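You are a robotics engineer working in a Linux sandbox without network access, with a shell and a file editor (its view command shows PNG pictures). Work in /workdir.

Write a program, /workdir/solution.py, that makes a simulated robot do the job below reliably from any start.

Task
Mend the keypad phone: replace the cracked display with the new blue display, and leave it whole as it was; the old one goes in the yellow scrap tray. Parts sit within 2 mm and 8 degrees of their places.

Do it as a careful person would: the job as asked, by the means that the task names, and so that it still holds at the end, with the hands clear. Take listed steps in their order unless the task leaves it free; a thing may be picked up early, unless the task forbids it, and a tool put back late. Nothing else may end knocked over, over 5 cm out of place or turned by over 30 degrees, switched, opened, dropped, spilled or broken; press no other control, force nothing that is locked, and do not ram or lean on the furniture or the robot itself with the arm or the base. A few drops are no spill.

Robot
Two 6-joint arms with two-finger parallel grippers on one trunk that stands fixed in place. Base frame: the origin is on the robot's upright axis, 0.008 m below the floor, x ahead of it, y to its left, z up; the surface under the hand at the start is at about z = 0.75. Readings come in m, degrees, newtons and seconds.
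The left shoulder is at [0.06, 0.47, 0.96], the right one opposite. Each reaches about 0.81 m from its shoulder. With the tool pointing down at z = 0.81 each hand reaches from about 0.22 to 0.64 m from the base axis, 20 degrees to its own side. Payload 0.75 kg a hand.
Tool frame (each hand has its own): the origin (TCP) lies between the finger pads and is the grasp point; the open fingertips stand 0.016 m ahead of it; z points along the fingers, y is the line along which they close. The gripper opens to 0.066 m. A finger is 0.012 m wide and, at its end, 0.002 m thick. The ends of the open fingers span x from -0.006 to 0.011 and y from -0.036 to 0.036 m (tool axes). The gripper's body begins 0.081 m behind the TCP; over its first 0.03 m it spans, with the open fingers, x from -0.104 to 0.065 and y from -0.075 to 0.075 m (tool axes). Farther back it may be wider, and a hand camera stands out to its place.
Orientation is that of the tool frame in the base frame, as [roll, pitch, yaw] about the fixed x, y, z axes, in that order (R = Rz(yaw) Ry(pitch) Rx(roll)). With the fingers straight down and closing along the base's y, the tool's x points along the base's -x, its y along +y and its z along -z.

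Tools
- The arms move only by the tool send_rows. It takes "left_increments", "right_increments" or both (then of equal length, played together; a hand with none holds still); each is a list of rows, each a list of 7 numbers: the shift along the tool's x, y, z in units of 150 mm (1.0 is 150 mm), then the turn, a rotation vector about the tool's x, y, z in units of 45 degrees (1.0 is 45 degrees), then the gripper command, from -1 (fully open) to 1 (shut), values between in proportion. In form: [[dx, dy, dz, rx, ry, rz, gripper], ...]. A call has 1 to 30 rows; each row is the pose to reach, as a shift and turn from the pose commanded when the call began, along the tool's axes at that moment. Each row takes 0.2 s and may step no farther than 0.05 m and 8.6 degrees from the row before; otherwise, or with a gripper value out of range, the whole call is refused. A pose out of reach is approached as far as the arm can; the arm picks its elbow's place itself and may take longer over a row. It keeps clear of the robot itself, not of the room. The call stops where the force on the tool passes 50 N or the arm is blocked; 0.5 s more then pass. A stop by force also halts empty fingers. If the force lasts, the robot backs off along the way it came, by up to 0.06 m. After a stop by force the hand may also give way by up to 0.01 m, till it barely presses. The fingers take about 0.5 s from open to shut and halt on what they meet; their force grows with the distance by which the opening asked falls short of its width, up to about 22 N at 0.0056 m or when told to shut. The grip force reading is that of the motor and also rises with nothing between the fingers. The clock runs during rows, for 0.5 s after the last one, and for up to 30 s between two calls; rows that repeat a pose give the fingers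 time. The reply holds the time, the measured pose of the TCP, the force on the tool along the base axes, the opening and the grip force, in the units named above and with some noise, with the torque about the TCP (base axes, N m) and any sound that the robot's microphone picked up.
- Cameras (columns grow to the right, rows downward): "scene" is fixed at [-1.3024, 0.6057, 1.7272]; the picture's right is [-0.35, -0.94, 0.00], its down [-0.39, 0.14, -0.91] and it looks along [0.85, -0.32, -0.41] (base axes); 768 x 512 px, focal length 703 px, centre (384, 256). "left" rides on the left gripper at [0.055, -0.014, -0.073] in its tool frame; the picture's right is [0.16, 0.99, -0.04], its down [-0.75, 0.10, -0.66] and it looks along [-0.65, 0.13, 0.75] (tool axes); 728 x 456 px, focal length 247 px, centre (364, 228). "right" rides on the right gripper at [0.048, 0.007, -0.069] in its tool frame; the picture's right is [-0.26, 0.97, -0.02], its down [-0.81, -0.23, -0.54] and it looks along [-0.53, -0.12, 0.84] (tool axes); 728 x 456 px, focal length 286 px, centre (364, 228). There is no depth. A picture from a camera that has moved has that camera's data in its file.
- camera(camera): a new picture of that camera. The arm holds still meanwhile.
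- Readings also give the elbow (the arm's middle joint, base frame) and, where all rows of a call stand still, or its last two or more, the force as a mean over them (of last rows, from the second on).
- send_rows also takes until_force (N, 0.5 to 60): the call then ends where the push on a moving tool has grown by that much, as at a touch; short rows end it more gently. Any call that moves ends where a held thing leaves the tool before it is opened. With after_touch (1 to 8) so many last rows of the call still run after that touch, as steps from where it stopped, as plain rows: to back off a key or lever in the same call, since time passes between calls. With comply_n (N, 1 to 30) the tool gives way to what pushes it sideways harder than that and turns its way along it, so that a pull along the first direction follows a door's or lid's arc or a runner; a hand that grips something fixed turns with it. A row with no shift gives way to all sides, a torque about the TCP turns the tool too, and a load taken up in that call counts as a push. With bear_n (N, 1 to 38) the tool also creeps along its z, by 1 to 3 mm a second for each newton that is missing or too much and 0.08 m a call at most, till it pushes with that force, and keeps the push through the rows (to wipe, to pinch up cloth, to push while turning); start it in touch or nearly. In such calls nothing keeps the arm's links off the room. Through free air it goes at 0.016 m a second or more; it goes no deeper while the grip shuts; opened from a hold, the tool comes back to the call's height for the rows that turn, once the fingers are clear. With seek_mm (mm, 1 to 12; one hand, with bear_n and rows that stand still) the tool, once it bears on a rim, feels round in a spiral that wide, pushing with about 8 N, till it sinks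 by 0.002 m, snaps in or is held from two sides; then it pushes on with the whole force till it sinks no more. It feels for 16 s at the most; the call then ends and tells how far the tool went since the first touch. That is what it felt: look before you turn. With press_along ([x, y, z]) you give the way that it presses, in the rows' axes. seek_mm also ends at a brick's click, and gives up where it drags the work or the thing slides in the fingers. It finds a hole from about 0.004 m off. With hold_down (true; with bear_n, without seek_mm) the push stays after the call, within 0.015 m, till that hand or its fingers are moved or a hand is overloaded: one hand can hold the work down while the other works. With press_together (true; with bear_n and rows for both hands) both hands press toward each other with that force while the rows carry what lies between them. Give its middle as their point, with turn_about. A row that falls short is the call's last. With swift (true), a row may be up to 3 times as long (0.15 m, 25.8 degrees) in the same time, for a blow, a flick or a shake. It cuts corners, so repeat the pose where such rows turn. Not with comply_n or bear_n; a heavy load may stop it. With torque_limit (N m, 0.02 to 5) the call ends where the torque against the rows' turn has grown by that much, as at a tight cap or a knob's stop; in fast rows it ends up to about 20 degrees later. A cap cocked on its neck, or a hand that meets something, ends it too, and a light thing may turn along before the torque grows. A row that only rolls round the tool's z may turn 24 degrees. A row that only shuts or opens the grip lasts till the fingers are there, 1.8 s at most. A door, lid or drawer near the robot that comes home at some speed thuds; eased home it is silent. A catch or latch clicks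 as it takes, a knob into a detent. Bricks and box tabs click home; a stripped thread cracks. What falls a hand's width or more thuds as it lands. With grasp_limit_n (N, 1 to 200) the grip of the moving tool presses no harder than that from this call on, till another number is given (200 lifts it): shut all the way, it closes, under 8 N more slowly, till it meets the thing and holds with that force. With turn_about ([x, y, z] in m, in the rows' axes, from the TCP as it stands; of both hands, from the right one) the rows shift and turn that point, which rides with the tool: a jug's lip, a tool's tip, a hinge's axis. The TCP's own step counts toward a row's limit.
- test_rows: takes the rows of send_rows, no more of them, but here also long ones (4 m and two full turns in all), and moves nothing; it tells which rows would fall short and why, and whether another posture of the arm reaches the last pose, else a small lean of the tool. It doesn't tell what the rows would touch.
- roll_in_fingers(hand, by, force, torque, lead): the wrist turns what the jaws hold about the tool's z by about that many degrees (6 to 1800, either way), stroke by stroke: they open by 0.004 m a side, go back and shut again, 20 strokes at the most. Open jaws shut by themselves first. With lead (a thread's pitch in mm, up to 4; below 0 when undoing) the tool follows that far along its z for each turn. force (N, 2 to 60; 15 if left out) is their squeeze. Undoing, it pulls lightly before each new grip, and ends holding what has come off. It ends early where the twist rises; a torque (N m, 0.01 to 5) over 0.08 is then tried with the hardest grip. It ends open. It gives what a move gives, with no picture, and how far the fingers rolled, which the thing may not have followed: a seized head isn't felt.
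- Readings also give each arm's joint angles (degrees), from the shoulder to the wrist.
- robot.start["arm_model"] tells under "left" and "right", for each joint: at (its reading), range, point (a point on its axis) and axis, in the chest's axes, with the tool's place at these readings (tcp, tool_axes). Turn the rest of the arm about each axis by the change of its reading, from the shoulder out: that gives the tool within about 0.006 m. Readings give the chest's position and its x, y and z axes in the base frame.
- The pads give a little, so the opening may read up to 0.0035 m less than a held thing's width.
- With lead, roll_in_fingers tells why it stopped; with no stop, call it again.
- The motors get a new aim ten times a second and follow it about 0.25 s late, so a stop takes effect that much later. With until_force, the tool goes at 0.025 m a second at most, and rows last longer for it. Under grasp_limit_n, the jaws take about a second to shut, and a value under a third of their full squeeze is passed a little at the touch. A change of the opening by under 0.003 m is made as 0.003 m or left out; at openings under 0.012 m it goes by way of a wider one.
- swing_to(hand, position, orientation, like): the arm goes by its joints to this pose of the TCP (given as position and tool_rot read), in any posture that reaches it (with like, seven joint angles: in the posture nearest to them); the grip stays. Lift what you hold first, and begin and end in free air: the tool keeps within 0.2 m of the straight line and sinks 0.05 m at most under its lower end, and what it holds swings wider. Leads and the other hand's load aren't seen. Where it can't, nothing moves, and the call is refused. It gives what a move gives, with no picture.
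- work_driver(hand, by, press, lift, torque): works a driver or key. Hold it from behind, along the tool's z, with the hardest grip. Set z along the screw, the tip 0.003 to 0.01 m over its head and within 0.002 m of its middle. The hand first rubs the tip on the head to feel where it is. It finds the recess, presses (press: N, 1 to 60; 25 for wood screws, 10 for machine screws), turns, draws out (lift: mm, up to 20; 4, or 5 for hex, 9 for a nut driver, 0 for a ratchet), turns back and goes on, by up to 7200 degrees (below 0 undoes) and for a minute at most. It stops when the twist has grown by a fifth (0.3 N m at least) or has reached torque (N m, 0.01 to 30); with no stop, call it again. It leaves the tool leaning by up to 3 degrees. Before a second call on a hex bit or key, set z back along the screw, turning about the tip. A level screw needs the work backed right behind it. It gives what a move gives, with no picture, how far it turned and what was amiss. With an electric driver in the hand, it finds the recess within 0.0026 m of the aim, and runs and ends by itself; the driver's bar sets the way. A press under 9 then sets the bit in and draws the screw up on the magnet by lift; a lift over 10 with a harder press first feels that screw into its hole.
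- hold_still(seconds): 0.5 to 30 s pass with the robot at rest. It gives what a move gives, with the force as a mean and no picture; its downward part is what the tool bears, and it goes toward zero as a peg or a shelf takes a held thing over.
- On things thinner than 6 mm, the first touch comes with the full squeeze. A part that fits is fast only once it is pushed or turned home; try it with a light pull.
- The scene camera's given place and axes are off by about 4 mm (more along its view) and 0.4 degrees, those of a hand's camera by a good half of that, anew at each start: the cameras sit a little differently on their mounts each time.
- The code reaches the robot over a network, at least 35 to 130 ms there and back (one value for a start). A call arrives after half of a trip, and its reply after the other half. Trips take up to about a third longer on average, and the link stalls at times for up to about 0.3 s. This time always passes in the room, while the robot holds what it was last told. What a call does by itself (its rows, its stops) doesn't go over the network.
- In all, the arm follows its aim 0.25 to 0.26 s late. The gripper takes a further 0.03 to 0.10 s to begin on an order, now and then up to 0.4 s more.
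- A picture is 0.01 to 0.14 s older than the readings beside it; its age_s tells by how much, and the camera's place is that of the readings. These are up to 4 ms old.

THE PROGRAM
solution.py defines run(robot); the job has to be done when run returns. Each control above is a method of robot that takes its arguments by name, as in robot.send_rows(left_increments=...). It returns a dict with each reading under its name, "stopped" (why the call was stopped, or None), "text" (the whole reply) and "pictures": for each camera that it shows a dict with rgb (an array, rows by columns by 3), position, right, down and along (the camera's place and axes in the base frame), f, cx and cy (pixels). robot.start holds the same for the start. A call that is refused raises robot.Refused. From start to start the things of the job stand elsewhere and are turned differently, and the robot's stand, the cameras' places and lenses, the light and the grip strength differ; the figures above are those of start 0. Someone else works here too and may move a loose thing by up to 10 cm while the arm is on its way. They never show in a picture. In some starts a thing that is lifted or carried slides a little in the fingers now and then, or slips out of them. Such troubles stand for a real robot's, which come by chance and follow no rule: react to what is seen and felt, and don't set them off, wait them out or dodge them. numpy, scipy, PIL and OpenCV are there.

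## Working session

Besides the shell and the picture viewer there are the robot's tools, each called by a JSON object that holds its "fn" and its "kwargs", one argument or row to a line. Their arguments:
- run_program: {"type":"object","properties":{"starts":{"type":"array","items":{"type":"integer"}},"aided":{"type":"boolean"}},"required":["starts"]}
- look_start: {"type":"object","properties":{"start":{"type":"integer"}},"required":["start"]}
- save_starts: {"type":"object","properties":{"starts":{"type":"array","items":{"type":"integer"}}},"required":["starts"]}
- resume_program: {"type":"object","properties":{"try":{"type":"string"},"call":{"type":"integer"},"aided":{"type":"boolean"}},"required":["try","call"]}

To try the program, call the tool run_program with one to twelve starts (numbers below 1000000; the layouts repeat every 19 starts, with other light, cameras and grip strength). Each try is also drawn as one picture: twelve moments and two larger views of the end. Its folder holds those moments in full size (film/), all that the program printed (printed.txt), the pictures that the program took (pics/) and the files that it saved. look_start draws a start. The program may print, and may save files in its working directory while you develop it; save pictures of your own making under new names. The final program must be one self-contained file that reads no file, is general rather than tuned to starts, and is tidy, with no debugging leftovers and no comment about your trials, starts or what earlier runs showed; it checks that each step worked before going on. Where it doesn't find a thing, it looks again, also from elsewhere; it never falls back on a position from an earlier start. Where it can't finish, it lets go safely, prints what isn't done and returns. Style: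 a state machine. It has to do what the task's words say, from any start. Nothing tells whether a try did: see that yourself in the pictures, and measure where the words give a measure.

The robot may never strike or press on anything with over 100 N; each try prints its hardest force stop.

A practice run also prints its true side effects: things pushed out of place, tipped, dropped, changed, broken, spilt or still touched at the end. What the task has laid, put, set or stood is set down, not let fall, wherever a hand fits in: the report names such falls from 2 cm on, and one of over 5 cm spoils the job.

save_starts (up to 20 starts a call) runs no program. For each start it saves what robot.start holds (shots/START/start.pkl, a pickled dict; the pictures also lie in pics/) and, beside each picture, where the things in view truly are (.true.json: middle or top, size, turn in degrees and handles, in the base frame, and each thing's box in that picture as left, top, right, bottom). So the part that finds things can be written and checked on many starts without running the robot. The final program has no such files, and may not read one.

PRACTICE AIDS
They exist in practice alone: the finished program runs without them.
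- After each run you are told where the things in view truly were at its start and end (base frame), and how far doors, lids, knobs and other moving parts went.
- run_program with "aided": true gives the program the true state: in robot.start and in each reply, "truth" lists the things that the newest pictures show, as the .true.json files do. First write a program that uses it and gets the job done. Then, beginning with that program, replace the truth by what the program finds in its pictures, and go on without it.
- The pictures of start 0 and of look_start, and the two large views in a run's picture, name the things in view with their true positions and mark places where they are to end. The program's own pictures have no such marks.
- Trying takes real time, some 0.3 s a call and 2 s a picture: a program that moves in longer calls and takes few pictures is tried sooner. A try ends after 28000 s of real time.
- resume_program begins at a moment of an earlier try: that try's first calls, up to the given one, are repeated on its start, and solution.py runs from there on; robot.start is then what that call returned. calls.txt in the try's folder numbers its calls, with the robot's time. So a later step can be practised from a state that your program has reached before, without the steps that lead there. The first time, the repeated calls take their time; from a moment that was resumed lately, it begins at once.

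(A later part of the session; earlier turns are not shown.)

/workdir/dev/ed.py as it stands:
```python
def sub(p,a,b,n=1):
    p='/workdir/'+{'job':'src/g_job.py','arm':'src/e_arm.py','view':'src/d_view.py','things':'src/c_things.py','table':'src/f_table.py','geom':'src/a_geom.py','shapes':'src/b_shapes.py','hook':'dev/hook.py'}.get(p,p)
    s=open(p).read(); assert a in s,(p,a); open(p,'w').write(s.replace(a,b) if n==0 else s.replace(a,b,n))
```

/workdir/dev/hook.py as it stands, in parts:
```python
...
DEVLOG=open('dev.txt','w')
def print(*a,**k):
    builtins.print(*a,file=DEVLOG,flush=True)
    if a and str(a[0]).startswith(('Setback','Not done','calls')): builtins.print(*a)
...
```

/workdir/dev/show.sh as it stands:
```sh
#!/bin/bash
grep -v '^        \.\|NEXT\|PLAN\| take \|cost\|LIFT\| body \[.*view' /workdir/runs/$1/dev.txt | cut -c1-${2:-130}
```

{"fn": "run_program", "kwargs": {
  "starts": [113,116,118,119,120,121,122,123],
  "aided": true
}}

```text
start 113: the program ran to its end; ended at 438 s after 636 calls; force stops 0; side effects: none; picture: runs/038_start113/film.png
truly, at the start (base frame, m): new blue display middle [0.379, -0.256, 0.756], turned 103.0 degrees; white keypad middle [0.36, -0.094, 0.764], turned -96.0 degrees; keypad phone body middle [0.391, -0.098, 0.756], turned -96.0 degrees; steel display clamp middle [0.416, -0.1, 0.763], turned -96.0 degrees; red front cover middle [0.391, -0.098, 0.765], turned -96.0 degrees; cracked display middle [0.414, -0.1, 0.762], turned -96.0 degrees; scrap top [0.436, 0.096, 0.745], turned -100.0 degrees; yellow scrap tray middle [0.436, 0.096, 0.752], turned -100.0 degrees; spare part board middle [0.376, -0.256, 0.746], turned -103.0 degrees; brass thumb nut middle [0.344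, 0.331, 0.755], turned -89.0 degrees; leaflet middle [0.668, -0.09, 0.882], turned -88.0 degrees; yellow screen adapter middle [0.428, 0.333, 0.757], turned -89.0 degrees; blue processor board middle [0.517, 0.335, 0.757], turned -89.0 degrees; fixture parts board middle [0.428, 0.369, 0.747], turned -89.0 degrees; brass thumb nut middle [0.343, 0.402, 0.755], turned -89.0 degrees; red power adapter middle [0.427, 0.404, 0.757], turned -89.0 degrees
truly, at the end (base frame, m): new blue display middle [0.379, -0.256, 0.756], turned 103.0 degrees; white keypad middle [0.261, -0.095, 0.745], turned -90.0 degrees; keypad phone body middle [0.391, -0.098, 0.756], turned -96.0 degrees; steel display clamp middle [0.48, -0.204, 0.743], turned -89.0 degrees; red front cover middle [0.384, -0.363, 0.745], turned -89.0 degrees; cracked display middle [0.274, -0.013, 0.743], turned -89.0 degrees; scrap top [0.436, 0.096, 0.745], turned -100.0 degrees; yellow scrap tray middle [0.436, 0.096, 0.752], turned -100.0 degrees; brass thumb nut middle [0.344, 0.331, 0.755], turned -89.0 degrees; brass thumb nut middle [0.343, 0.402, 0.755], turned -89.0 degrees; spare part board middle [0.376, -0.256, 0.746], turned -103.0 degrees; yellow screen adapter middle [0.428, 0.333, 0.757], turned -89.0 degrees; red power adapter middle [0.427, 0.404, 0.757], turned -89.0 degrees; fixture parts board middle [0.428, 0.369, 0.747], turned -89.0 degrees; blue processor board middle [0.517, 0.335, 0.757], turned -89.0 degrees; green radio board middle [0.515, 0.406, 0.757], turned -89.0 degrees
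Setback: dropped
Traceback (most recent call last):
  File "solution.py", line 1493, in run
    try: main(REC)
         ~~~~^^^^^
  File "solution.py", line 1522, in main
    J=Job(robot); dropper(J,int(abs(robot.start['left_position'][0])*1e4+robot.start['pictures']['left']['f']*100)); J.run()
                                                                                                                     ~~~~~^^
  File "solution.py", line 905, in run
    state = getattr(self, state.name.lower())()
  File "solution.py", line 1284, in park
    self.set_down(frame)
    ~~~~~~~~~~~~~^^^^^^^
  File "solution.py", line 1271, in set_down
    arm.settle(8 * MM, 2.5 * MM)
    ~~~~~~~~~~^^^^^^^^^^^^^^^^^^
  File "solution.py", line 667, in settle
    self.steer(*[self.on_line(height + share * RUN_UP, 1) for share in (0.3, 0.7, 1)],
    ~~~~~~~~~~^^^^^^^^^^^^^^^^^^^^^^^^^^^^^^^^^^^^^^^^^^^^^^^^^^^^^^^^^^^^^^^^^^^^^^^^
  File "solution.py", line 616, in steer
    self.send(self.forward(np.array(rows)), aims[-1])
    ~~~~~~~~~^^^^^^^^^^^^^^^^^^^^^^^^^^^^^^^^^^^^^^^^
  File "solution.py", line 1517, in sd
    s.look(); print('  DROP #%d'%(len(REC.calls)-1),J.part.name,'at',origin_of(inv(J.phone)@s.hand)/MM); truths(J.part.name[-6:] if J.part not in (J.old,J.new) else J.part.name[:3])
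                                                                                                         ~~~~~~^^^^^^^^^^^^^^^^^^^^^^^^^^^^^^^^^^^^^^^^^^^^^^^^^^^^^^^^^^^^^^^^^^^^^^
  File "solution.py", line 1446, in truths
    if any(k in n for k in names): print('      truth',n,t['centre'],t['yaw'],t['tilt'],t['foot_top_z'])
                                                         ~^^^^^^^^^^
KeyError: 'centre'
calls 637 pictures 48 real s 376

start 116: the program ran to its end; ended at 633 s after 930 calls; force stops 0; side effects: none; picture: runs/038_start116/film.png
truly, at the start (base frame, m): new blue display middle [0.382, -0.184, 0.69], turned 92.0 degrees; white keypad middle [0.357, -0.025, 0.697], turned -97.0 degrees; keypad phone body middle [0.385, -0.028, 0.689], turned -97.0 degrees; steel display clamp middle [0.409, -0.031, 0.696], turned -97.0 degrees; red front cover middle [0.385, -0.028, 0.698], turned -97.0 degrees; cracked display middle [0.406, -0.031, 0.695], turned -97.0 degrees; scrap top [0.423, 0.126, 0.679], turned -87.0 degrees; spare part board middle [0.386, -0.181, 0.681], turned -92.0 degrees; yellow scrap tray middle [0.423, 0.126, 0.686], turned -87.0 degrees; yellow screen adapter middle [0.413, 0.35, 0.691], turned -108.0 degrees; blue processor board middle [0.492, 0.325, 0.689], turned -108.0 degrees; leaflet middle [0.632, -0.02, 0.795], turned -102.0 degrees; brass thumb nut middle [0.338, 0.374, 0.689], turned -108.0 degrees; fixture parts board middle [0.423, 0.382, 0.681], turned -108.0 degrees; red power adapter middle [0.433, 0.412, 0.691], turned -108.0 degrees; green radio board middle [0.511, 0.387, 0.689], turned -108.0 degrees
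truly, at the end (base frame, m): new blue display middle [0.382, -0.184, 0.69], turned 92.0 degrees; gold mesh receiver middle [0.32, -0.114, 0.678], turned -91.0 degrees; white keypad middle [0.268, -0.022, 0.68], turned -91.0 degrees; keypad phone body middle [0.385, -0.028, 0.689], turned -97.0 degrees; steel display clamp middle [0.295, -0.114, 0.677], turned -91.0 degrees; red front cover middle [0.267, -0.19, 0.679], turned -91.0 degrees; cracked display middle [0.358, 0.174, 0.678], turned -87.0 degrees; scrap top [0.423, 0.126, 0.679], turned -87.0 degrees; yellow scrap tray middle [0.423, 0.126, 0.686], turned -87.0 degrees; spare part board middle [0.386, -0.181, 0.681], turned -92.0 degrees; brass thumb nut middle [0.338, 0.374, 0.689], turned -108.0 degrees; yellow screen adapter middle [0.413, 0.35, 0.691], turned -108.0 degrees; brass thumb nut middle [0.358, 0.436, 0.689], turned -108.0 degrees; red power adapter middle [0.433, 0.412, 0.691], turned -108.0 degrees; fixture parts board middle [0.423, 0.382, 0.681], turned -108.0 degrees; leaflet middle [0.632, -0.02, 0.795], turned -102.0 degrees
Setback: dropped
Setback: the left arm can't reach there
Setback: the left arm can't reach there
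Setback: the left arm can't reach there
Setback: the left arm can't reach there
Setback: the left arm can't reach there
Setback: the left arm can't reach there
Traceback (most recent call last):
  File "solution.py", line 1493, in run
    try: main(REC)
         ~~~~^^^^^
  File "solution.py", line 1522, in main
    J=Job(robot); dropper(J,int(abs(robot.start['left_position'][0])*1e4+robot.start['pictures']['left']['f']*100)); J.run()
                                                                                                                     ~~~~~^^
  File "solution.py", line 905, in run
    state = getattr(self, state.name.lower())()
  File "solution.py", line 1282, in park
    self.travel(frame @ self.grasp)
    ~~~~~~~~~~~^^^^^^^^^^^^^^^^^^^^
  File "solution.py", line 1507, in tr
    travel(s,goal,*a,**k)
    ~~~~~~^^^^^^^^^^^^^^^
  File "solution.py", line 937, in travel
    arm.go(shift(z=max(level - goal[2, 3], above)) @ goal, pace=0.02)
    ~~~~~~^^^^^^^^^^^^^^^^^^^^^^^^^^^^^^^^^^^^^^^^^^^^^^^^^^^^^^^^^^^
  File "solution.py", line 633, in go
    self.glide(np.clip(aim, self.limits[:, 0] + DEG, self.limits[:, 1] - DEG), pace)
    ~~~~~~~~~~^^^^^^^^^^^^^^^^^^^^^^^^^^^^^^^^^^^^^^^^^^^^^^^^^^^^^^^^^^^^^^^^^^^^^^
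  File "solution.py", line 625, in glide
    self.send(list(hands[1:]) + [hands[-1]], aim)
    ~~~~~~~~~^^^^^^^^^^^^^^^^^^^^^^^^^^^^^^^^^^^^
  File "solution.py", line 1517, in sd
    s.look(); print('  DROP #%d'%(len(REC.calls)-1),J.part.name,'at',origin_of(inv(J.phone)@s.hand)/MM); truths(J.part.name[-6:] if J.part not in (J.old,J.new) else J.part.name[:3])
                                                                                                         ~~~~~~^^^^^^^^^^^^^^^^^^^^^^^^^^^^^^^^^^^^^^^^^^^^^^^^^^^^^^^^^^^^^^^^^^^^^^
  File "solution.py", line 1446, in truths
    if any(k in n for k in names): print('      truth',n,t['centre'],t['yaw'],t['tilt'],t['foot_top_z'])
                                                         ~^^^^^^^^^^
KeyError: 'centre'
calls 931 pictures 56 real s 512

start 118: the program ran to its end; ended at 535 s after 709 calls; force stops 0; side effects: none; picture: runs/038_start118/film.png
truly, at the start (base frame, m): new blue display middle [0.508, 0.267, 0.766], turned -78.0 degrees; white keypad middle [0.441, 0.093, 0.773], turned -87.0 degrees; keypad phone body middle [0.471, 0.094, 0.765], turned -87.0 degrees; steel display clamp middle [0.495, 0.095, 0.773], turned -87.0 degrees; red front cover middle [0.471, 0.094, 0.774], turned -87.0 degrees; cracked display middle [0.493, 0.095, 0.771], turned -87.0 degrees; scrap top [0.439, -0.102, 0.755], turned -63.0 degrees; yellow scrap tray middle [0.439, -0.102, 0.762], turned -63.0 degrees; spare part board middle [0.51, 0.268, 0.757], turned -60.0 degrees; brass thumb nut middle [0.374, 0.477, 0.766], turned -88.0 degrees
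truly, at the end (base frame, m): new blue display middle [0.508, 0.267, 0.766], turned -78.0 degrees; gold mesh receiver middle [0.436, 0.269, 0.754], turned -91.0 degrees; white keypad middle [0.348, 0.114, 0.755], turned -90.0 degrees; keypad phone body middle [0.471, 0.094, 0.765], turned -87.0 degrees; steel display clamp middle [0.41, 0.269, 0.753], turned -91.0 degrees; red front cover middle [0.391, 0.199, 0.755], turned -91.0 degrees; cracked display middle [0.454, 0.076, 0.773], turned -88.0 degrees; scrap top [0.439, -0.102, 0.755], turned -63.0 degrees; yellow scrap tray middle [0.439, -0.102, 0.762], turned -63.0 degrees; spare part board middle [0.51, 0.268, 0.757], turned -60.0 degrees; leaflet middle [0.7, 0.171, 0.877], turned -85.0 degrees; blue processor board middle [0.538, 0.482, 0.766], turned -88.0 degrees
Setback: dropped
Traceback (most recent call last):
  File "solution.py", line 1493, in run
    try: main(REC)
         ~~~~^^^^^
  File "solution.py", line 1522, in main
    J=Job(robot); dropper(J,int(abs(robot.start['left_position'][0])*1e4+robot.start['pictures']['left']['f']*100)); J.run()
                                                                                                                     ~~~~~^^
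  File "solution.py", line 905, in run
    state = getattr(self, state.name.lower())()
  File "solution.py", line 1282, in park
    self.travel(frame @ self.grasp)
    ~~~~~~~~~~~^^^^^^^^^^^^^^^^^^^^
  File "solution.py", line 1507, in tr
    travel(s,goal,*a,**k)
    ~~~~~~^^^^^^^^^^^^^^^
  File "solution.py", line 937, in travel
    arm.go(shift(z=max(level - goal[2, 3], above)) @ goal, pace=0.02)
    ~~~~~~^^^^^^^^^^^^^^^^^^^^^^^^^^^^^^^^^^^^^^^^^^^^^^^^^^^^^^^^^^^
  File "solution.py", line 633, in go
    self.glide(np.clip(aim, self.limits[:, 0] + DEG, self.limits[:, 1] - DEG), pace)
    ~~~~~~~~~~^^^^^^^^^^^^^^^^^^^^^^^^^^^^^^^^^^^^^^^^^^^^^^^^^^^^^^^^^^^^^^^^^^^^^^
  File "solution.py", line 625, in glide
    self.send(list(hands[1:]) + [hands[-1]], aim)
    ~~~~~~~~~^^^^^^^^^^^^^^^^^^^^^^^^^^^^^^^^^^^^
  File "solution.py", line 1517, in sd
    s.look(); print('  DROP #%d'%(len(REC.calls)-1),J.part.name,'at',origin_of(inv(J.phone)@s.hand)/MM); truths(J.part.name[-6:] if J.part not in (J.old,J.new) else J.part.name[:3])
                                                                                                         ~~~~~~^^^^^^^^^^^^^^^^^^^^^^^^^^^^^^^^^^^^^^^^^^^^^^^^^^^^^^^^^^^^^^^^^^^^^^
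  File "solution.py", line 1446, in truths
    if any(k in n for k in names): print('      truth',n,t['centre'],t['yaw'],t['tilt'],t['foot_top_z'])
                                                         ~^^^^^^^^^^
KeyError: 'centre'
calls 710 pictures 47 real s 417

start 119: the program ran to its end; ended at 1764 s after 2476 calls; force stops 0; side effects: none; picture: runs/038_start119/film.png
truly, at the start (base frame, m): new blue display middle [0.442, -0.316, 0.77], turned -106.0 degrees; white keypad middle [0.388, -0.109, 0.779], turned -92.0 degrees; keypad phone body middle [0.419, -0.109, 0.771], turned -92.0 degrees; steel display clamp middle [0.444, -0.11, 0.778], turned -92.0 degrees; red front cover middle [0.419, -0.109, 0.78], turned -92.0 degrees; cracked display middle [0.441, -0.11, 0.777], turned -92.0 degrees; scrap top [0.473, 0.061, 0.758], turned -75.0 degrees; yellow scrap tray middle [0.473, 0.061, 0.766], turned -75.0 degrees; spare part board middle [0.447, -0.315, 0.761], turned -111.0 degrees; brass thumb nut middle [0.364, 0.277, 0.769], turned -89.0 degrees; yellow screen adapter middle [0.442, 0.279, 0.772], turned -89.0 degrees; leaflet middle [0.643, -0.206, 0.899], turned -91.0 degrees; blue processor board middle [0.524, 0.28, 0.769], turned -89.0 degrees; fixture parts board middle [0.441, 0.32, 0.761], turned -89.0 degrees; brass thumb nut middle [0.362, 0.357, 0.769], turned -89.0 degrees; red power adapter middle [0.441, 0.358, 0.772], turned -89.0 degrees
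truly, at the end (base frame, m): new blue display middle [0.442, -0.108, 0.778], turned -92.0 degrees; gold mesh receiver middle [0.317, -0.118, 0.758], turned -90.0 degrees; white keypad middle [0.454, -0.207, 0.76], turned -90.0 degrees; keypad phone body middle [0.419, -0.109, 0.771], turned -92.0 degrees; steel display clamp middle [0.29, -0.119, 0.757], turned -90.0 degrees; red front cover middle [0.343, -0.213, 0.759], turned -90.0 degrees; cracked display middle [0.47, 0.06, 0.761], turned -91.0 degrees; scrap top [0.473, 0.061, 0.758], turned -75.0 degrees; brass thumb nut middle [0.362, 0.357, 0.769], turned -89.0 degrees; brass thumb nut middle [0.364, 0.277, 0.769], turned -89.0 degrees; red power adapter middle [0.441, 0.358, 0.772], turned -89.0 degrees; yellow screen adapter middle [0.442, 0.279, 0.772], turned -89.0 degrees; spare part board middle [0.447, -0.315, 0.761], turned -111.0 degrees; fixture parts board middle [0.441, 0.32, 0.761], turned -89.0 degrees; board test fixture middle [0.444, 0.502, 0.782], turned -93.0 degrees; green radio board middle [0.523, 0.36, 0.769], turned -89.0 degrees
Setback: dropped
Setback: the new display sits askew
Setback: the new display sits askew
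Setback: the new display sits askew
Setback: the new display sits askew
Setback: the new display sits askew
Setback: the new display sits askew
Setback: the new display sits askew
Setback: the new display sits askew
Setback: the new display sits askew
Not done: new display in the phone; display clamp in the phone; keypad in the phone; front cover in the phone
calls 2477 pictures 127 real s 1225

start 120: the program ran to its end; ended at 582 s after 790 calls; force stops 0; side effects: none; picture: runs/038_start120/film.png
truly, at the start (base frame, m): new blue display middle [0.333, -0.042, 0.676], turned -117.0 degrees; white keypad middle [0.335, 0.093, 0.682], turned -88.0 degrees; keypad phone body middle [0.362, 0.094, 0.674], turned -88.0 degrees; red front cover middle [0.362, 0.094, 0.683], turned -88.0 degrees; cracked display middle [0.383, 0.095, 0.68], turned -88.0 degrees; spare part board middle [0.339, -0.043, 0.667], turned -102.0 degrees; leaflet middle [0.544, -0.026, 0.786], turned -88.0 degrees; yellow scrap tray middle [0.366, 0.276, 0.672], turned -85.0 degrees; blue processor board middle [0.385, 0.481, 0.675], turned -88.0 degrees; green radio board middle [0.383, 0.552, 0.675], turned -88.0 degrees; fixture parts board middle [0.312, 0.515, 0.667], turned -88.0 degrees; red power adapter middle [0.311, 0.55, 0.676], turned -88.0 degrees; board test fixture middle [0.334, 0.686, 0.685], turned -68.0 degrees; leaflet middle [0.585, 0.718, 0.786], turned -88.0 degrees
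truly, at the end (base frame, m): new blue display middle [0.333, -0.042, 0.676], turned -117.0 degrees; keypad phone body middle [0.362, 0.094, 0.674], turned -88.0 degrees; red front cover middle [0.269, 0.216, 0.665], turned -135.0 degrees; cracked display middle [0.383, 0.095, 0.68], turned -88.0 degrees; scrap top [0.366, 0.276, 0.665], turned -85.0 degrees; yellow scrap tray middle [0.366, 0.276, 0.672], turned -85.0 degrees; blue processor board middle [0.385, 0.481, 0.675], turned -88.0 degrees; fixture parts board middle [0.312, 0.515, 0.667], turned -88.0 degrees; red power adapter middle [0.311, 0.55, 0.676], turned -88.0 degrees; green radio board middle [0.383, 0.552, 0.675], turned -88.0 degrees; spare part board middle [0.339, -0.043, 0.667], turned -102.0 degrees; board test fixture middle [0.334, 0.686, 0.685], turned -68.0 degrees; leaflet middle [0.544, -0.025, 0.786], turned -88.0 degrees
Setback: dropped
Setback: dropped
Setback: the display clamp is not where it was
Setback: the display clamp is not where it was
Setback: the display clamp is not where it was
Setback: the display clamp is not where it was
Setback: the display clamp is not where it was
Setback: the display clamp is not where it was
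Setback: the display clamp is not where it was
Setback: the display clamp is not where it was
Not done: display clamp on the table; cracked display in the scrap tray; new display in the phone; display clamp in the phone; keypad in the phone; front cover in the phone
calls 791 pictures 84 real s 461

start 121: the program ran to its end; ended at 628 s after 745 calls; force stops 0; side effects: none; picture: runs/038_start121/film.png
truly, at the start (base frame, m): new blue display middle [0.404, -0.278, 0.714], turned 137.0 degrees; white keypad middle [0.444, -0.082, 0.72], turned -89.0 degrees; keypad phone body middle [0.472, -0.082, 0.713], turned -89.0 degrees; steel display clamp middle [0.495, -0.081, 0.719], turned -89.0 degrees; red front cover middle [0.472, -0.082, 0.72], turned -89.0 degrees; cracked display middle [0.492, -0.081, 0.718], turned -89.0 degrees; scrap top [0.488, 0.056, 0.703], turned -100.0 degrees; spare part board middle [0.408, -0.282, 0.705], turned -55.0 degrees; brass thumb nut middle [0.387, 0.255, 0.714], turned -88.0 degrees; yellow scrap tray middle [0.488, 0.056, 0.71], turned -100.0 degrees; yellow screen adapter middle [0.461, 0.257, 0.715], turned -88.0 degrees; brass thumb nut middle [0.384, 0.332, 0.714], turned -88.0 degrees; fixture parts board middle [0.46, 0.296, 0.706], turned -88.0 degrees; blue processor board middle [0.539, 0.259, 0.714], turned -88.0 degrees; red power adapter middle [0.459, 0.334, 0.715], turned -88.0 degrees; green radio board middle [0.536, 0.336, 0.714], turned -88.0 degrees
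truly, at the end (base frame, m): new blue display middle [0.404, -0.278, 0.714], turned 137.0 degrees; gold mesh receiver middle [0.459, -0.084, 0.718], turned 102.0 degrees; white keypad middle [0.454, -0.175, 0.704], turned -91.0 degrees; keypad phone body middle [0.472, -0.082, 0.713], turned -89.0 degrees; steel display clamp middle [0.385, -0.087, 0.71], turned -98.0 degrees; red front cover middle [0.357, -0.166, 0.703], turned -107.0 degrees; cracked display middle [0.493, -0.081, 0.718], turned -89.0 degrees; scrap top [0.488, 0.056, 0.703], turned -100.0 degrees; brass thumb nut middle [0.384, 0.332, 0.714], turned -88.0 degrees; brass thumb nut middle [0.387, 0.255, 0.714], turned -88.0 degrees; red power adapter middle [0.459, 0.334, 0.715], turned -88.0 degrees; spare part board middle [0.408, -0.282, 0.705], turned -55.0 degrees; yellow screen adapter middle [0.461, 0.257, 0.715], turned -88.0 degrees; fixture parts board middle [0.46, 0.296, 0.706], turned -88.0 degrees; board test fixture middle [0.478, 0.485, 0.724], turned -98.0 degrees; green radio board middle [0.536, 0.336, 0.714], turned -88.0 degrees
Setback: dropped
Setback: the display clamp is not where it was
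Setback: the display clamp is not where it was
Setback: the display clamp is not where it was
Setback: the display clamp is not where it was
Setback: the display clamp is not where it was
Setback: the display clamp is not where it was
Setback: the fingers didn't get hold of the display clamp
Setback: the display clamp is not where it was
Not done: display clamp on the table; cracked display in the scrap tray; new display in the phone; display clamp in the phone; keypad in the phone; front cover in the phone
calls 746 pictures 76 real s 497

start 122: the program ran to its end; ended at 446 s after 694 calls; force stops 0; side effects: the hand isn't clear of kp cracked; picture: runs/038_start122/film.png
truly, at the start (base frame, m): new blue display middle [0.455, -0.248, 0.731], turned 53.0 degrees; white keypad middle [0.379, -0.068, 0.74], turned -93.0 degrees; keypad phone body middle [0.41, -0.069, 0.732], turned -93.0 degrees; steel display clamp middle [0.435, -0.071, 0.74], turned -93.0 degrees; red front cover middle [0.41, -0.069, 0.741], turned -93.0 degrees; cracked display middle [0.432, -0.071, 0.738], turned -93.0 degrees; scrap top [0.436, 0.105, 0.72], turned -108.0 degrees; yellow scrap tray middle [0.436, 0.105, 0.727], turned -108.0 degrees; spare part board middle [0.457, -0.246, 0.722], turned -132.0 degrees; brass thumb nut middle [0.347, 0.355, 0.731], turned -72.0 degrees; yellow screen adapter middle [0.419, 0.379, 0.733], turned -72.0 degrees; blue processor board middle [0.496, 0.404, 0.732], turned -72.0 degrees; fixture parts board middle [0.407, 0.416, 0.722], turned -72.0 degrees; brass thumb nut middle [0.323, 0.427, 0.731], turned -72.0 degrees; leaflet middle [0.735, -0.018, 0.863], turned -94.0 degrees; red power adapter middle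 [0.396, 0.451, 0.733], turned -72.0 degrees
truly, at the end (base frame, m): new blue display middle [0.455, -0.248, 0.731], turned 53.0 degrees; white keypad middle [0.282, -0.088, 0.721], turned -91.0 degrees; keypad phone body middle [0.41, -0.069, 0.732], turned -93.0 degrees; steel display clamp middle [0.286, -0.018, 0.718], turned -91.0 degrees; red front cover middle [0.326, -0.252, 0.72], turned -91.0 degrees; cracked display middle [0.426, -0.068, 0.74], turned -93.0 degrees; scrap top [0.436, 0.105, 0.72], turned -108.0 degrees; yellow scrap tray middle [0.436, 0.105, 0.727], turned -108.0 degrees; spare part board middle [0.457, -0.246, 0.722], turned -132.0 degrees; brass thumb nut middle [0.347, 0.355, 0.731], turned -72.0 degrees; brass thumb nut middle [0.323, 0.427, 0.731], turned -72.0 degrees; yellow screen adapter middle [0.419, 0.379, 0.733], turned -72.0 degrees; red power adapter middle [0.396, 0.451, 0.733], turned -72.0 degrees; fixture parts board middle [0.407, 0.416, 0.722], turned -72.0 degrees; blue processor board middle [0.496, 0.404, 0.732], turned -72.0 degrees; green radio board middle [0.472, 0.477, 0.732], turned -72.0 degrees
Setback: dropped
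Traceback (most recent call last):
  File "solution.py", line 1493, in run
    try: main(REC)
         ~~~~^^^^^
  File "solution.py", line 1522, in main
    J=Job(robot); dropper(J,int(abs(robot.start['left_position'][0])*1e4+robot.start['pictures']['left']['f']*100)); J.run()
                                                                                                                     ~~~~~^^
  File "solution.py", line 905, in run
    state = getattr(self, state.name.lower())()
  File "solution.py", line 1282, in park
    self.travel(frame @ self.grasp)
    ~~~~~~~~~~~^^^^^^^^^^^^^^^^^^^^
  File "solution.py", line 1507, in tr
    travel(s,goal,*a,**k)
    ~~~~~~^^^^^^^^^^^^^^^
  File "solution.py", line 937, in travel
    arm.go(shift(z=max(level - goal[2, 3], above)) @ goal, pace=0.02)
    ~~~~~~^^^^^^^^^^^^^^^^^^^^^^^^^^^^^^^^^^^^^^^^^^^^^^^^^^^^^^^^^^^
  File "solution.py", line 633, in go
    self.glide(np.clip(aim, self.limits[:, 0] + DEG, self.limits[:, 1] - DEG), pace)
    ~~~~~~~~~~^^^^^^^^^^^^^^^^^^^^^^^^^^^^^^^^^^^^^^^^^^^^^^^^^^^^^^^^^^^^^^^^^^^^^^
  File "solution.py", line 625, in glide
    self.send(list(hands[1:]) + [hands[-1]], aim)
    ~~~~~~~~~^^^^^^^^^^^^^^^^^^^^^^^^^^^^^^^^^^^^
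  File "solution.py", line 1517, in sd
    s.look(); print('  DROP #%d'%(len(REC.calls)-1),J.part.name,'at',origin_of(inv(J.phone)@s.hand)/MM); truths(J.part.name[-6:] if J.part not in (J.old,J.new) else J.part.name[:3])
                                                                                                         ~~~~~~^^^^^^^^^^^^^^^^^^^^^^^^^^^^^^^^^^^^^^^^^^^^^^^^^^^^^^^^^^^^^^^^^^^^^^
  File "solution.py", line 1446, in truths
    if any(k in n for k in names): print('      truth',n,t['centre'],t['yaw'],t['tilt'],t['foot_top_z'])
                                                         ~^^^^^^^^^^
KeyError: 'centre'
calls 695 pictures 47 real s 388

start 123: the program ran to its end; ended at 700 s after 919 calls; force stops 0; side effects: none; picture: runs/038_start123/film.png
truly, at the start (base frame, m): new blue display middle [0.415, -0.138, 0.719], turned 141.0 degrees; white keypad middle [0.399, 0.03, 0.725], turned -86.0 degrees; keypad phone body middle [0.427, 0.032, 0.717], turned -86.0 degrees; steel display clamp middle [0.45, 0.034, 0.724], turned -86.0 degrees; red front cover middle [0.427, 0.032, 0.726], turned -86.0 degrees; cracked display middle [0.448, 0.034, 0.723], turned -86.0 degrees; scrap top [0.456, 0.226, 0.707], turned -66.0 degrees; yellow scrap tray middle [0.456, 0.226, 0.714], turned -66.0 degrees; blue processor board middle [0.427, 0.417, 0.718], turned -101.0 degrees; yellow screen adapter middle [0.349, 0.433, 0.72], turned -101.0 degrees; spare part board middle [0.415, -0.141, 0.71], turned -43.0 degrees; brass thumb nut middle [0.275, 0.448, 0.718], turned -101.0 degrees; fixture parts board middle [0.356, 0.469, 0.71], turned -101.0 degrees; green radio board middle [0.441, 0.487, 0.718], turned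 -101.0 degrees; red power adapter middle [0.363, 0.503, 0.72], turned -101.0 degrees; leaflet middle [0.683, 0.138, 0.832], turned -88.0 degrees
truly, at the end (base frame, m): new blue display middle [0.415, -0.138, 0.719], turned 141.0 degrees; gold mesh receiver middle [0.361, 0.102, 0.706], turned -127.0 degrees; white keypad middle [0.395, 0.124, 0.708], turned -89.0 degrees; keypad phone body middle [0.427, 0.032, 0.717], turned -86.0 degrees; steel display clamp middle [0.324, 0.122, 0.706], turned -89.0 degrees; red front cover middle [0.328, 0.205, 0.707], turned -89.0 degrees; cracked display middle [0.448, 0.034, 0.723], turned -86.0 degrees; yellow screen adapter middle [0.349, 0.433, 0.72], turned -101.0 degrees; blue processor board middle [0.427, 0.417, 0.718], turned -101.0 degrees; fixture parts board middle [0.356, 0.469, 0.71], turned -101.0 degrees; red power adapter middle [0.363, 0.503, 0.72], turned -101.0 degrees; brass thumb nut middle [0.289, 0.517, 0.718], turned -101.0 degrees; green radio board middle [0.441, 0.487, 0.718], turned -101.0 degrees; yellow scrap tray middle [0.456, 0.226, 0.714], turned -66.0 degrees; spare part board middle [0.415, -0.141, 0.71], turned -43.0 degrees; board test fixture middle [0.39, 0.655, 0.73], turned -73.0 degrees
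Setback: dropped
Setback: dropped
Setback: dropped
Setback: the display clamp is not where it was
Setback: the display clamp is not where it was
Setback: the fingers didn't get hold of the display clamp
Setback: the display clamp is not where it was
Setback: the display clamp is not where it was
Setback: the display clamp is not to be seen
Setback: the display clamp is not where it was
Setback: the display clamp is not where it was
Not done: display clamp on the table; cracked display in the scrap tray; new display in the phone; display clamp in the phone; keypad in the phone; front cover in the phone
calls 920 pictures 99 real s 547
```

```bash
cd /workdir && cd dev && python - <<'E'
from ed import sub
sub('hook',"if any(k in n for k in names): print","if any(k in n for k in names) and 'centre' in t: print")
sub('hook',"except Exception: traceback.print_exc(file=__import__('sys').stdout)","except Exception as e: traceback.print_exc(file=DEVLOG); builtins.print('CRASH',repr(e))")
E
cd ..; for r in runs/0[23]*_start*; do [ -f $r/dev.txt ] && grep -A3 'Setback.*\(left the tool\|slipped\)' $r/dev.txt | grep RECOVER | sed "s|^|$r |"; done; ls -d runs/0{29,3[0-7]}_*/ | wc -l; grep -h -A2 DROP runs/038*/dev.txt | grep 'DROP\|truth'; dev/show.sh 038_start116 220 | grep -A40 DROP | head -60
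```

```text
runs/029_start14 #949 RECOVER front cover
runs/030_start105 #420 RECOVER keypad
runs/030_start105 #782 RECOVER front cover
runs/030_start3 #321 RECOVER cracked display
runs/035_start102 #292 RECOVER cracked display
runs/035_start107 #368 RECOVER new display
runs/035_start108 #681 RECOVER front cover
runs/035_start108 #682 RECOVER front cover
runs/037_start112 #604 RECOVER new display
runs/037_start118 #754 RECOVER new display
37
  DROP #226 front cover at [-109.23 -103.39    7.08]
      truth red front cover [0.266, -0.182, 0.745] -104.0 0 [0.74, 0.749]
  DROP #636 cracked display at [-126.9    74.2    11.08]
      truth cracked display [0.274, -0.013, 0.743] -89.0 0 [0.74, 0.746]
  DROP #251 front cover at [-86.11 -98.81   8.44]
      truth red front cover [0.28, -0.105, 0.679] -105.0 0 [0.675, 0.683]
  DROP #930 cracked display at [-87.08  41.83  24.59]
      truth cracked display [0.358, 0.174, 0.678] -87.0 0 [0.675, 0.68]
  DROP #239 front cover at [-28.49  57.68  27.8 ]
      truth red front cover [0.46, 0.126, 0.773] -72.0 22 [0.757, 0.79]
  DROP #709 cracked display at [-64.26 -36.98  24.91]
      truth cracked display [0.454, 0.076, 0.773] -88.0 0 [0.77, 0.776]
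  DROP #340 keypad at [ -8.36 -33.08  22.16]
      truth white keypad [0.383, -0.108, 0.781] -101.0 0 [0.775, 0.786]
      truth keypad phone body [0.419, -0.109, 0.771] -92.0 0 [0.766, 0.775]
  DROP #228 front cover at [65.75 52.37 25.81]
      truth red front cover [0.374, 0.117, 0.682] -100.0 21 [0.67, 0.694]
  DROP #584 display clamp at [-112.82  -66.95    8.14]
      truth steel display clamp [0.252, 0.023, 0.663] -73.0 0 [0.661, 0.666]
  DROP #498 display clamp at [-115.57   -4.03   27.59]
      truth steel display clamp [0.385, -0.087, 0.71] -98.0 16 [0.699, 0.72]
  DROP #265 front cover at [ -51.68 -106.23   11.97]
      truth red front cover [0.345, -0.171, 0.72] -91.0 0 [0.715, 0.725]
  DROP #694 cracked display at [-25.4   29.29  17.95]
      truth cracked display [0.426, -0.068, 0.74] -93.0 0 [0.737, 0.743]
  DROP #234 front cover at [-50.22 101.47  27.77]
      truth red front cover [0.36, 0.13, 0.707] -89.0 0 [0.703, 0.711]
  DROP #422 keypad at [-136.26   35.38    7.25]
      truth white keypad [0.291, 0.052, 0.708] -76.0 0 [0.703, 0.713]
      truth keypad phone body [0.427, 0.032, 0.717] -86.0 0 [0.713, 0.721]
  DROP #660 display clamp at [-96.31  94.45  18.77]
      truth steel display clamp [0.324, 0.122, 0.706] -89.0 0 [0.703, 0.708]
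  DROP #251 front cover at [-86.11 -98.81   8.44]
      truth red front cover [0.28, -0.105, 0.679] -105.0 0 [0.675, 0.683]
Setback: dropped
#255 RECOVER front cover
#257 SEARCH front cover
    tray [412.8  140.   681.64] -82
#287 REACH front cover
#292 REACH front cover
#328 GRIP front cover
    width 46.8 for 47.0 [0.3 -0.8 -0.1 | 0.0 0.1 -0.0]
#336 PARK front cover
    #341 held [0.1 -0.6 -0.3 | 0.0 -0.1 0.1] view 0.87 match 0.99
    touch [1.1 -0.1 -0.4 | 0.1 -0.2 -0.3] [-0.4 -1.5  9.6]
#363 REACH keypad
    was [-0.2 -0.1 1.1 | -0.2 0.3 -0.1]
#393 GRIP keypad
    width 37.2 for 37.9 [1.6 0.3 -0.0 | 0.3 0.2 0.2]
#419 PARK keypad
    #424 held [0.6 0.6 -0.4 | -0.1 -0.3 0.2] view 1.00 match 0.77
    touch [1.9 0.9 0.4 | 0.4 -0.2 -0.1] [ 0.1  1.5 10.8]
#446 REACH display clamp
    was [-0.1 -0.0 0.0 | -0.5 0.3 -0.0]
#480 BRACE display clamp
      test left hand would fall short: row 1 (row 1: joint 6 at its end (1 is at the shoulder); short by 0.023 m and 3.0 degrees; another posture of the arm reaches the last pose)
      test left hand would fall short: row 4, 5, 6 (row 4: the arm would meet the other arm; short by 0.004 m and 0.0 degrees; no clear posture reaches the last pose from here; it does with the tool turned by [4
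      test left hand would fall short: row 4, 5 (row 4: the arm would meet the other arm; short by 0.018 m and 0.0 degrees; another posture of the arm reaches the last pose)
      test left hand would fall short: row 4, 5, 6 (row 4: the arm would meet the other arm; short by 0.019 m and 0.0 degrees; another posture of the arm reaches the last pose)
    room 11.0 71.0 7.0
    helper [1.8 -1.4 -0.3 | -0.2 -0.5 -0.1] [ 1.4 -1.3 20.4]
#564 GRIP display clamp
    width 39.3 for 39.7 [-0.4 -0.3 -0.1 | 0.1 0.1 -0.2]
#566 PULL display clamp
      #574 heard pop stopped None [[2.0, 4.1, -5.6]]
      test left hand would fall short: row 1 (row 1: the arm would meet the other arm; short by 0.004 m and 0.0 degrees; no clear posture reaches the last pose from here; it does with the tool turned by [-6.0, 7
Setback: the left arm can't reach there
#587 RECOVER display clamp
      test left hand would fall short: row 1 (row 1: the arm would meet the other arm; short by 0.003 m and 0.0 degrees; no clear posture reaches the last pose from here; it does with the tool turned by [-6.0, 7
Setback: the left arm can't reach there
#606 RECOVER display clamp
      test left hand would fall short: row 1 (row 1: the arm would meet the other arm; short by 0.004 m and 0.0 degrees; no clear posture reaches the last pose from here; it does with the tool turned by [-6.0, 7
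Setback: the left arm can't reach there
--
  DROP #930 cracked display at [-87.08  41.83  24.59]
      truth cracked display [0.358, 0.174, 0.678] -87.0 0 [0.675, 0.68]
calls 931 pictures 56 real s 512
```

```bash
cd /workdir && dev/show.sh 038_start119 150 | grep -A60 'INSERT new' | grep -v 'truth keypad' | head -70; cat dev/fv.py
```

```text
#843 INSERT new display
    #852 held [0.0 0.6 0.0 | -0.2 -0.4 -0.2] view 0.85 match 0.76
    peck [0.5 0.0 1.1 | 0.1 -0.0 -0.2] [-0.5 -0.2  9.3] []
    peck [0.4 -0.1 1.1 | 0.1 -0.0 0.1] [-3.5 -2.1  7.5] []
    peck [0.6 1.4 2.4 | 0.4 -0.1 0.2] [1.2 0.3 6.5] []
    #887 held [-0.0 0.0 0.1 | 0.2 -0.3 0.1] view 0.85 match 0.80
    peck [0.5 0.2 1.0 | 0.2 -0.1 -0.1] [-1.1  0.1 11.1] []
    peck [0.2 -0.5 1.0 | -0.1 -0.0 -0.1] [-2.7 -3.   6.1] []
    peck [-0.1 0.1 1.1 | 0.2 -0.0 0.1] [-1.9 -2.3  6.7] []
    #932 held [0.0 0.0 0.0 | -0.2 -0.4 0.0] view 0.85 match 0.82
    peck [0.6 0.1 1.2 | 0.0 -0.2 -0.1] [0.1 0.8 9.7] []
    peck [0.5 0.2 0.8 | 0.1 -0.0 0.0] [-1.1 -0.3  7.8] []
    peck [0.6 0.1 1.0 | 0.3 -0.1 -0.1] [-1.9 -1.   8.7] []
#976 CHECK new display
    #979 check [0.2 0.4 1.4 | 0.2 -0.3 0.1] view 1.00 match 0.98
      truth new blue display [0.442, -0.11, 0.777] -92.0 0 [0.774, 0.78]
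    off 0.4 1.6
Setback: the new display sits askew
#979 RECOVER new display
#981 REACH new display
    was [0.2 0.4 0.2 | -0.4 0.2 0.0]
#1007 GRIP new display
    width 36.7 for 37.4 [-1.7 -0.2 -0.6 | -0.2 0.3 -0.1]
#1031 INSERT new display
    #1040 held [-0.1 -0.1 -2.6 | 1.1 9.2 0.7] view 0.85 match 0.78
    peck [0.1 -0.8 1.8 | 0.0 -0.1 0.0] [-2.9 -2.6  5. ] []
    peck [1.3 -0.2 1.5 | 0.3 -0.3 0.2] [ 0.8 -0.1  9.5] []
    peck [0.8 -0.3 1.2 | 0.4 0.1 0.0] [-1.4 -1.7  5.8] []
    #1077 held [-0.3 -0.1 3.0 | -1.2 -8.3 -0.5] view 0.85 match 0.78
    peck [0.2 -0.1 1.3 | 0.0 -0.2 0.0] [-1.4 -2.   6.6] []
    peck [0.2 0.1 0.9 | -0.1 -0.1 0.0] [ 0.5  0.8 10.7] []
    peck [-1.0 0.0 2.7 | -0.1 0.1 0.0] [-2.8 -2.9  5.5] []
    #1112 held [0.1 -0.0 -1.1 | -0.0 3.0 0.0] view 0.85 match 0.75
    peck [0.7 0.1 1.1 | 0.1 -0.1 -0.0] [-1.2 -0.8  5.9] []
    peck [0.0 0.1 1.0 | 0.0 0.1 0.1] [0.1 0.  8.8] []
    peck [1.2 -0.1 1.1 | 0.2 0.1 -0.0] [0.1 0.1 8.1] []
#1156 CHECK new display
    #1159 check [0.6 0.2 2.0 | 0.1 -2.4 -0.2] view 1.00 match 0.85
      truth new blue display [0.442, -0.11, 0.778] -92.0 2 [0.774, 0.782]
    off 0.8 2.9
Setback: the new display sits askew
#1159 RECOVER new display
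#1161 SEARCH new display
    tray [470.46  61.85 759.05] -75
      glass 0.02 0.09 match 0.72 new display
      glass 0.01 0.43 match 0.93 new display
      glass 0.02 0.09 match 0.77 new display
      glass 0.01 0.06 match 0.65 new display
      glass 0.01 0.06 match 0.60 new display
      glass 0.61 0.23 match 0.72 new display
      glass 0.11 0.15 match 0.57 new display
#1189 REACH new display
    was [0.7 0.4 1.1 | -0.4 0.1 -0.0]
#1215 GRIP new display
    width 36.7 for 37.4 [0.8 -0.2 -0.6 | 0.3 0.1 -0.1]
#1235 INSERT new display
    #1242 held [0.2 -0.2 -0.2 | 0.4 -2.0 0.3] view 0.87 match 0.87
    peck [-0.1 -0.2 1.2 | -0.1 0.0 -0.1] [-3.3 -2.4  5.4] []
    peck [0.4 0.3 1.1 | 0.3 -0.3 0.1] [0.5 0.  7.1] []
    peck [0.4 0.1 1.1 | 0.3 -0.1 0.1] [-0.2 -1.2  7.1] []
    #1291 held [0.0 -0.0 -0.0 | -0.1 0.1 -0.1] view 0.87 match 0.87
    peck [0.6 0.1 2.0 | 0.3 -0.1 -0.2] [-3.7 -3.6  6. ] []
    peck [0.4 0.0 1.1 | 0.2 -0.2 0.0] [0.3 0.8 8.3] []
    peck [-0.0 -0.1 1.0 | 0.3 -0.0 0.0] [-2.4 -2.   6.3] []
    #1328 held [-0.0 -0.0 0.0 | -0.0 -0.0 -0.1] view 0.87 match 0.87
    peck [-0.1 0.3 1.0 | 0.2 -0.1 0.1] [ 0.  -0.9  5.2] []
    peck [0.6 0.3 1.0 | -0.1 0.0 -0.0] [0.2 0.4 6. ] []
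    peck [-0.1 -0.3 1.1 | 0.2 -0.1 -0.0] [ 0.6 -0.1  8.6] []
#1374 CHECK new display
    #1377 check [-0.3 -0.1 1.5 | -0.0 -0.3 0.0] view 1.00 match 0.98
# usage: fv.py RUN size cols call[:use] ...   draws the used fits
import sys; exec(open('/workdir/dev/env.py').read())
L=Log(sys.argv[1]); size=int(sys.argv[2]); cols=int(sys.argv[3]); ims=[]
for a in sys.argv[4:]:
    c=int(a.split(':')[0]); u=a.split(':')[1] if ':' in a else None
    fs=[f for f in L.fits if f['call']==c and f.get('use') and (u is None or f['use']==u)]
    if fs:
        v,_=L.fitview(fs[0]); items=[(L.fitview(f)[1],f['frame']) for f in fs]
    else: v=L.view(c); items=[]
    ims.append(label(draw(v,items,size),f"{c} "+' '.join(f"{f['use']} {f['matched']:.2f}" for f in fs)))
save('/workdir/tmp/m0.png',ims,cols)
```

```bash
cd /workdir && grep -v '^        \.\|NEXT\|cost\|glass\|PLAN\|LIFT\|room\|truth' runs/038_start119/dev.txt | cut -c1-120 | sed -n '1,105p' | grep -v 'touch\|PARK\|GRIP\|spot'
```

```text
#0 FIND_PHONE front cover
#1 CALIBRATE front cover
    left res 0.19 8 scale [98.24 98.24 98.06] phone [ 415.59 -111.81  776.55]
    right res 0.18 8 scale [98.5  98.5  97.64] phone [ 416.06 -108.37  776.04]
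#57 SURVEY front cover
    tray [469.75  63.   759.05] -76
#83 REACH front cover
    #88 take [-0.1 0.0 0.9 | 0.4 -0.2 0.1] view 0.81 match 0.84
    #97 take [0.5 -0.1 0.2 | 0.5 0.0 -0.1] view 0.81 match 0.87
    #97 body [0.7 0.0 1.6 | -0.1 -0.2 0.0] view 0.82 match 0.76
    was [-0.2 -0.1 -0.6 | 0.1 0.2 -0.1]
#115 BRACE front cover
    helper [2.9 -0.3 -0.1 | 0.2 -0.7 -0.4] [-0.5  3.8 21.6]
    width 51.0 for 51.2 [0.1 -0.3 -0.1 | -0.0 -0.1 0.1]
#192 PULL front cover
      #196 heard pop stopped None [[6.7, 6.7, -4.4]]
    #237 held [-0.0 -0.4 -0.3 | 0.3 0.1 -0.1] view 0.75 match 0.96
    #237 body [0.6 0.4 1.6 | -0.1 -0.2 -0.0] view 0.80 match 0.75
    #237 body [0.1 0.6 -6.2 | -0.1 -0.4 0.2] view 0.80 match 0.79
    apart [-0.0 -0.6 6.2 | 0.1 0.4 -0.2] height 7.2
    #252 held [0.2 0.1 -0.2 | -0.1 0.0 0.1] view 0.75 match 0.99
#274 REACH keypad
    #281 take [-0.1 0.1 1.1 | 0.1 -0.2 -0.1] view 1.00 match 0.92
    #286 take [0.3 -0.3 -0.2 | -0.0 -0.3 -0.1] view 1.00 match 0.85
    #286 body [0.4 -0.4 0.8 | 0.1 -0.3 0.0] view 1.00 match 1.00
    was [-0.1 0.2 0.2 | -0.1 0.3 -0.2]
    width 40.8 for 41.4 [0.7 -0.3 -0.5 | 0.1 0.1 -0.1]
  DROP #340 keypad at [ -8.36 -33.08  22.16]
Setback: dropped
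#344 RECOVER keypad
#346 SEARCH keypad
    tray [469.5   62.75 759.05] -76
#376 REACH keypad
    #381 take [0.6 -0.3 0.9 | 0.3 -0.8 0.7] view 1.00 match 0.92
    #386 take [-0.0 0.1 -0.1 | 0.0 -0.5 0.1] view 1.00 match 0.78
    #386 body [0.4 -0.3 0.3 | 0.1 -0.4 0.0] view 1.00 match 0.99
    was [-4.8 0.5 2.0 | -0.2 0.4 -8.9]
    width 40.8 for 41.4 [1.1 0.1 0.6 | -0.1 0.2 -0.2]
    #439 held [0.1 0.4 0.3 | 0.0 -0.6 -0.2] view 1.00 match 0.87
#459 REACH display clamp
    #466 take [0.5 -0.0 1.1 | 0.3 -0.6 0.1] view 1.00 match 0.98
    #471 take [-0.2 -0.3 -0.4 | 0.5 -0.4 -0.0] view 1.00 match 0.98
    #471 body [0.4 -0.2 0.8 | 0.5 -0.3 0.0] view 0.53 match 0.97
    was [-0.1 -0.1 -0.2 | -0.5 0.3 -0.0]
#485 BRACE display clamp
    helper [2.7 1.1 -2.2 | 0.7 -0.8 -0.1] [-3.4  5.5 21.2]
    width 42.9 for 43.3 [0.4 -0.3 -0.3 | 0.0 -0.1 0.0]
#554 PULL display clamp
      #564 heard pop stopped None [[3.7, 2.8, -6.4]]
    #605 held [0.5 -0.4 0.3 | 0.6 -0.3 0.1] view 0.90 match 0.98
    #605 body [1.1 -0.0 1.1 | 0.5 -0.2 -0.0] view 0.51 match 0.99
    #605 body [-1.1 -0.7 -5.3 | 0.3 -0.1 -0.0] view 0.51 match 0.99
    apart [1.0 0.8 5.8 | -0.2 -0.5 0.1] height 5.7
    #610 held [0.2 -0.0 -0.6 | -0.6 -0.4 0.0] view 0.90 match 0.76
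#634 REACH cracked display
    #641 take [0.9 0.3 0.9 | 0.0 -0.6 0.1] view 1.00 match 1.00
    #648 take [0.2 -0.1 -0.0 | -0.0 -0.3 -0.1] view 1.00 match 0.99
    #654 body [0.8 -0.2 0.9 | 0.5 -0.2 0.0] view 0.54 match 0.97
    was [0.3 0.4 -0.1 | -0.5 0.2 -0.0]
    width 36.7 for 37.4 [-0.2 -1.0 -1.4 | 0.0 0.2 -0.1]
    #691 held [-0.1 -1.2 -0.2 | -0.3 -0.4 -0.1] view 0.80 match 1.00
#715 REACH cracked display
    #722 take [-0.3 1.6 -0.6 | -0.1 -0.2 0.2] view 1.00 match 1.00
    #731 take [-0.1 0.3 -0.4 | 0.1 -0.1 0.1] view 1.00 match 0.93
    width 36.7 for 37.4 [-0.3 -0.2 -0.4 | -0.2 -0.1 -0.1]
#769 SCRAP cracked display
    #774 held [0.2 -0.2 0.0 | 0.1 -0.1 -0.0] view 0.80 match 0.94
    tray [468.71  62.35 759.05] -76
    #795 take [-0.4 0.4 0.1 | -0.0 -0.3 -0.1] view 0.96 match 0.96
    yellow 0.90
#799 REACH new display
    #804 take [-0.5 -1.0 4.8 | -0.0 -0.5 0.0] view 1.00 match 1.00
    #813 take [0.1 -0.2 -0.2 | 0.4 -0.3 0.1] view 1.00 match 1.00
    width 36.7 for 37.4 [-0.3 0.8 -0.9 | 0.1 0.2 0.1]
#843 INSERT new display
    #852 held [0.0 0.6 0.0 | -0.2 -0.4 -0.2] view 0.85 match 0.76
    #852 body [0.9 -0.2 1.0 | 0.5 -0.3 0.0] view 0.55 match 0.97
    peck [0.5 0.0 1.1 | 0.1 -0.0 -0.2] [-0.5 -0.2  9.3] []
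    peck [0.4 -0.1 1.1 | 0.1 -0.0 0.1] [-3.5 -2.1  7.5] []
    peck [0.6 1.4 2.4 | 0.4 -0.1 0.2] [1.2 0.3 6.5] []
    #887 held [-0.0 0.0 0.1 | 0.2 -0.3 0.1] view 0.85 match 0.80
    #887 body [0.0 -0.1 0.8 | 0.3 -0.3 -0.0] view 0.56 match 0.98
    peck [0.5 0.2 1.0 | 0.2 -0.1 -0.1] [-1.1  0.1 11.1] []
    peck [0.2 -0.5 1.0 | -0.1 -0.0 -0.1] [-2.7 -3.   6.1] []
    peck [-0.1 0.1 1.1 | 0.2 -0.0 0.1] [-1.9 -2.3  6.7] []
    #932 held [0.0 0.0 0.0 | -0.2 -0.4 0.0] view 0.85 match 0.82
    #932 body [-0.1 0.1 0.8 | 0.4 -0.2 -0.0] view 0.53 match 0.97
    peck [0.6 0.1 1.2 | 0.0 -0.2 -0.1] [0.1 0.8 9.7] []
```

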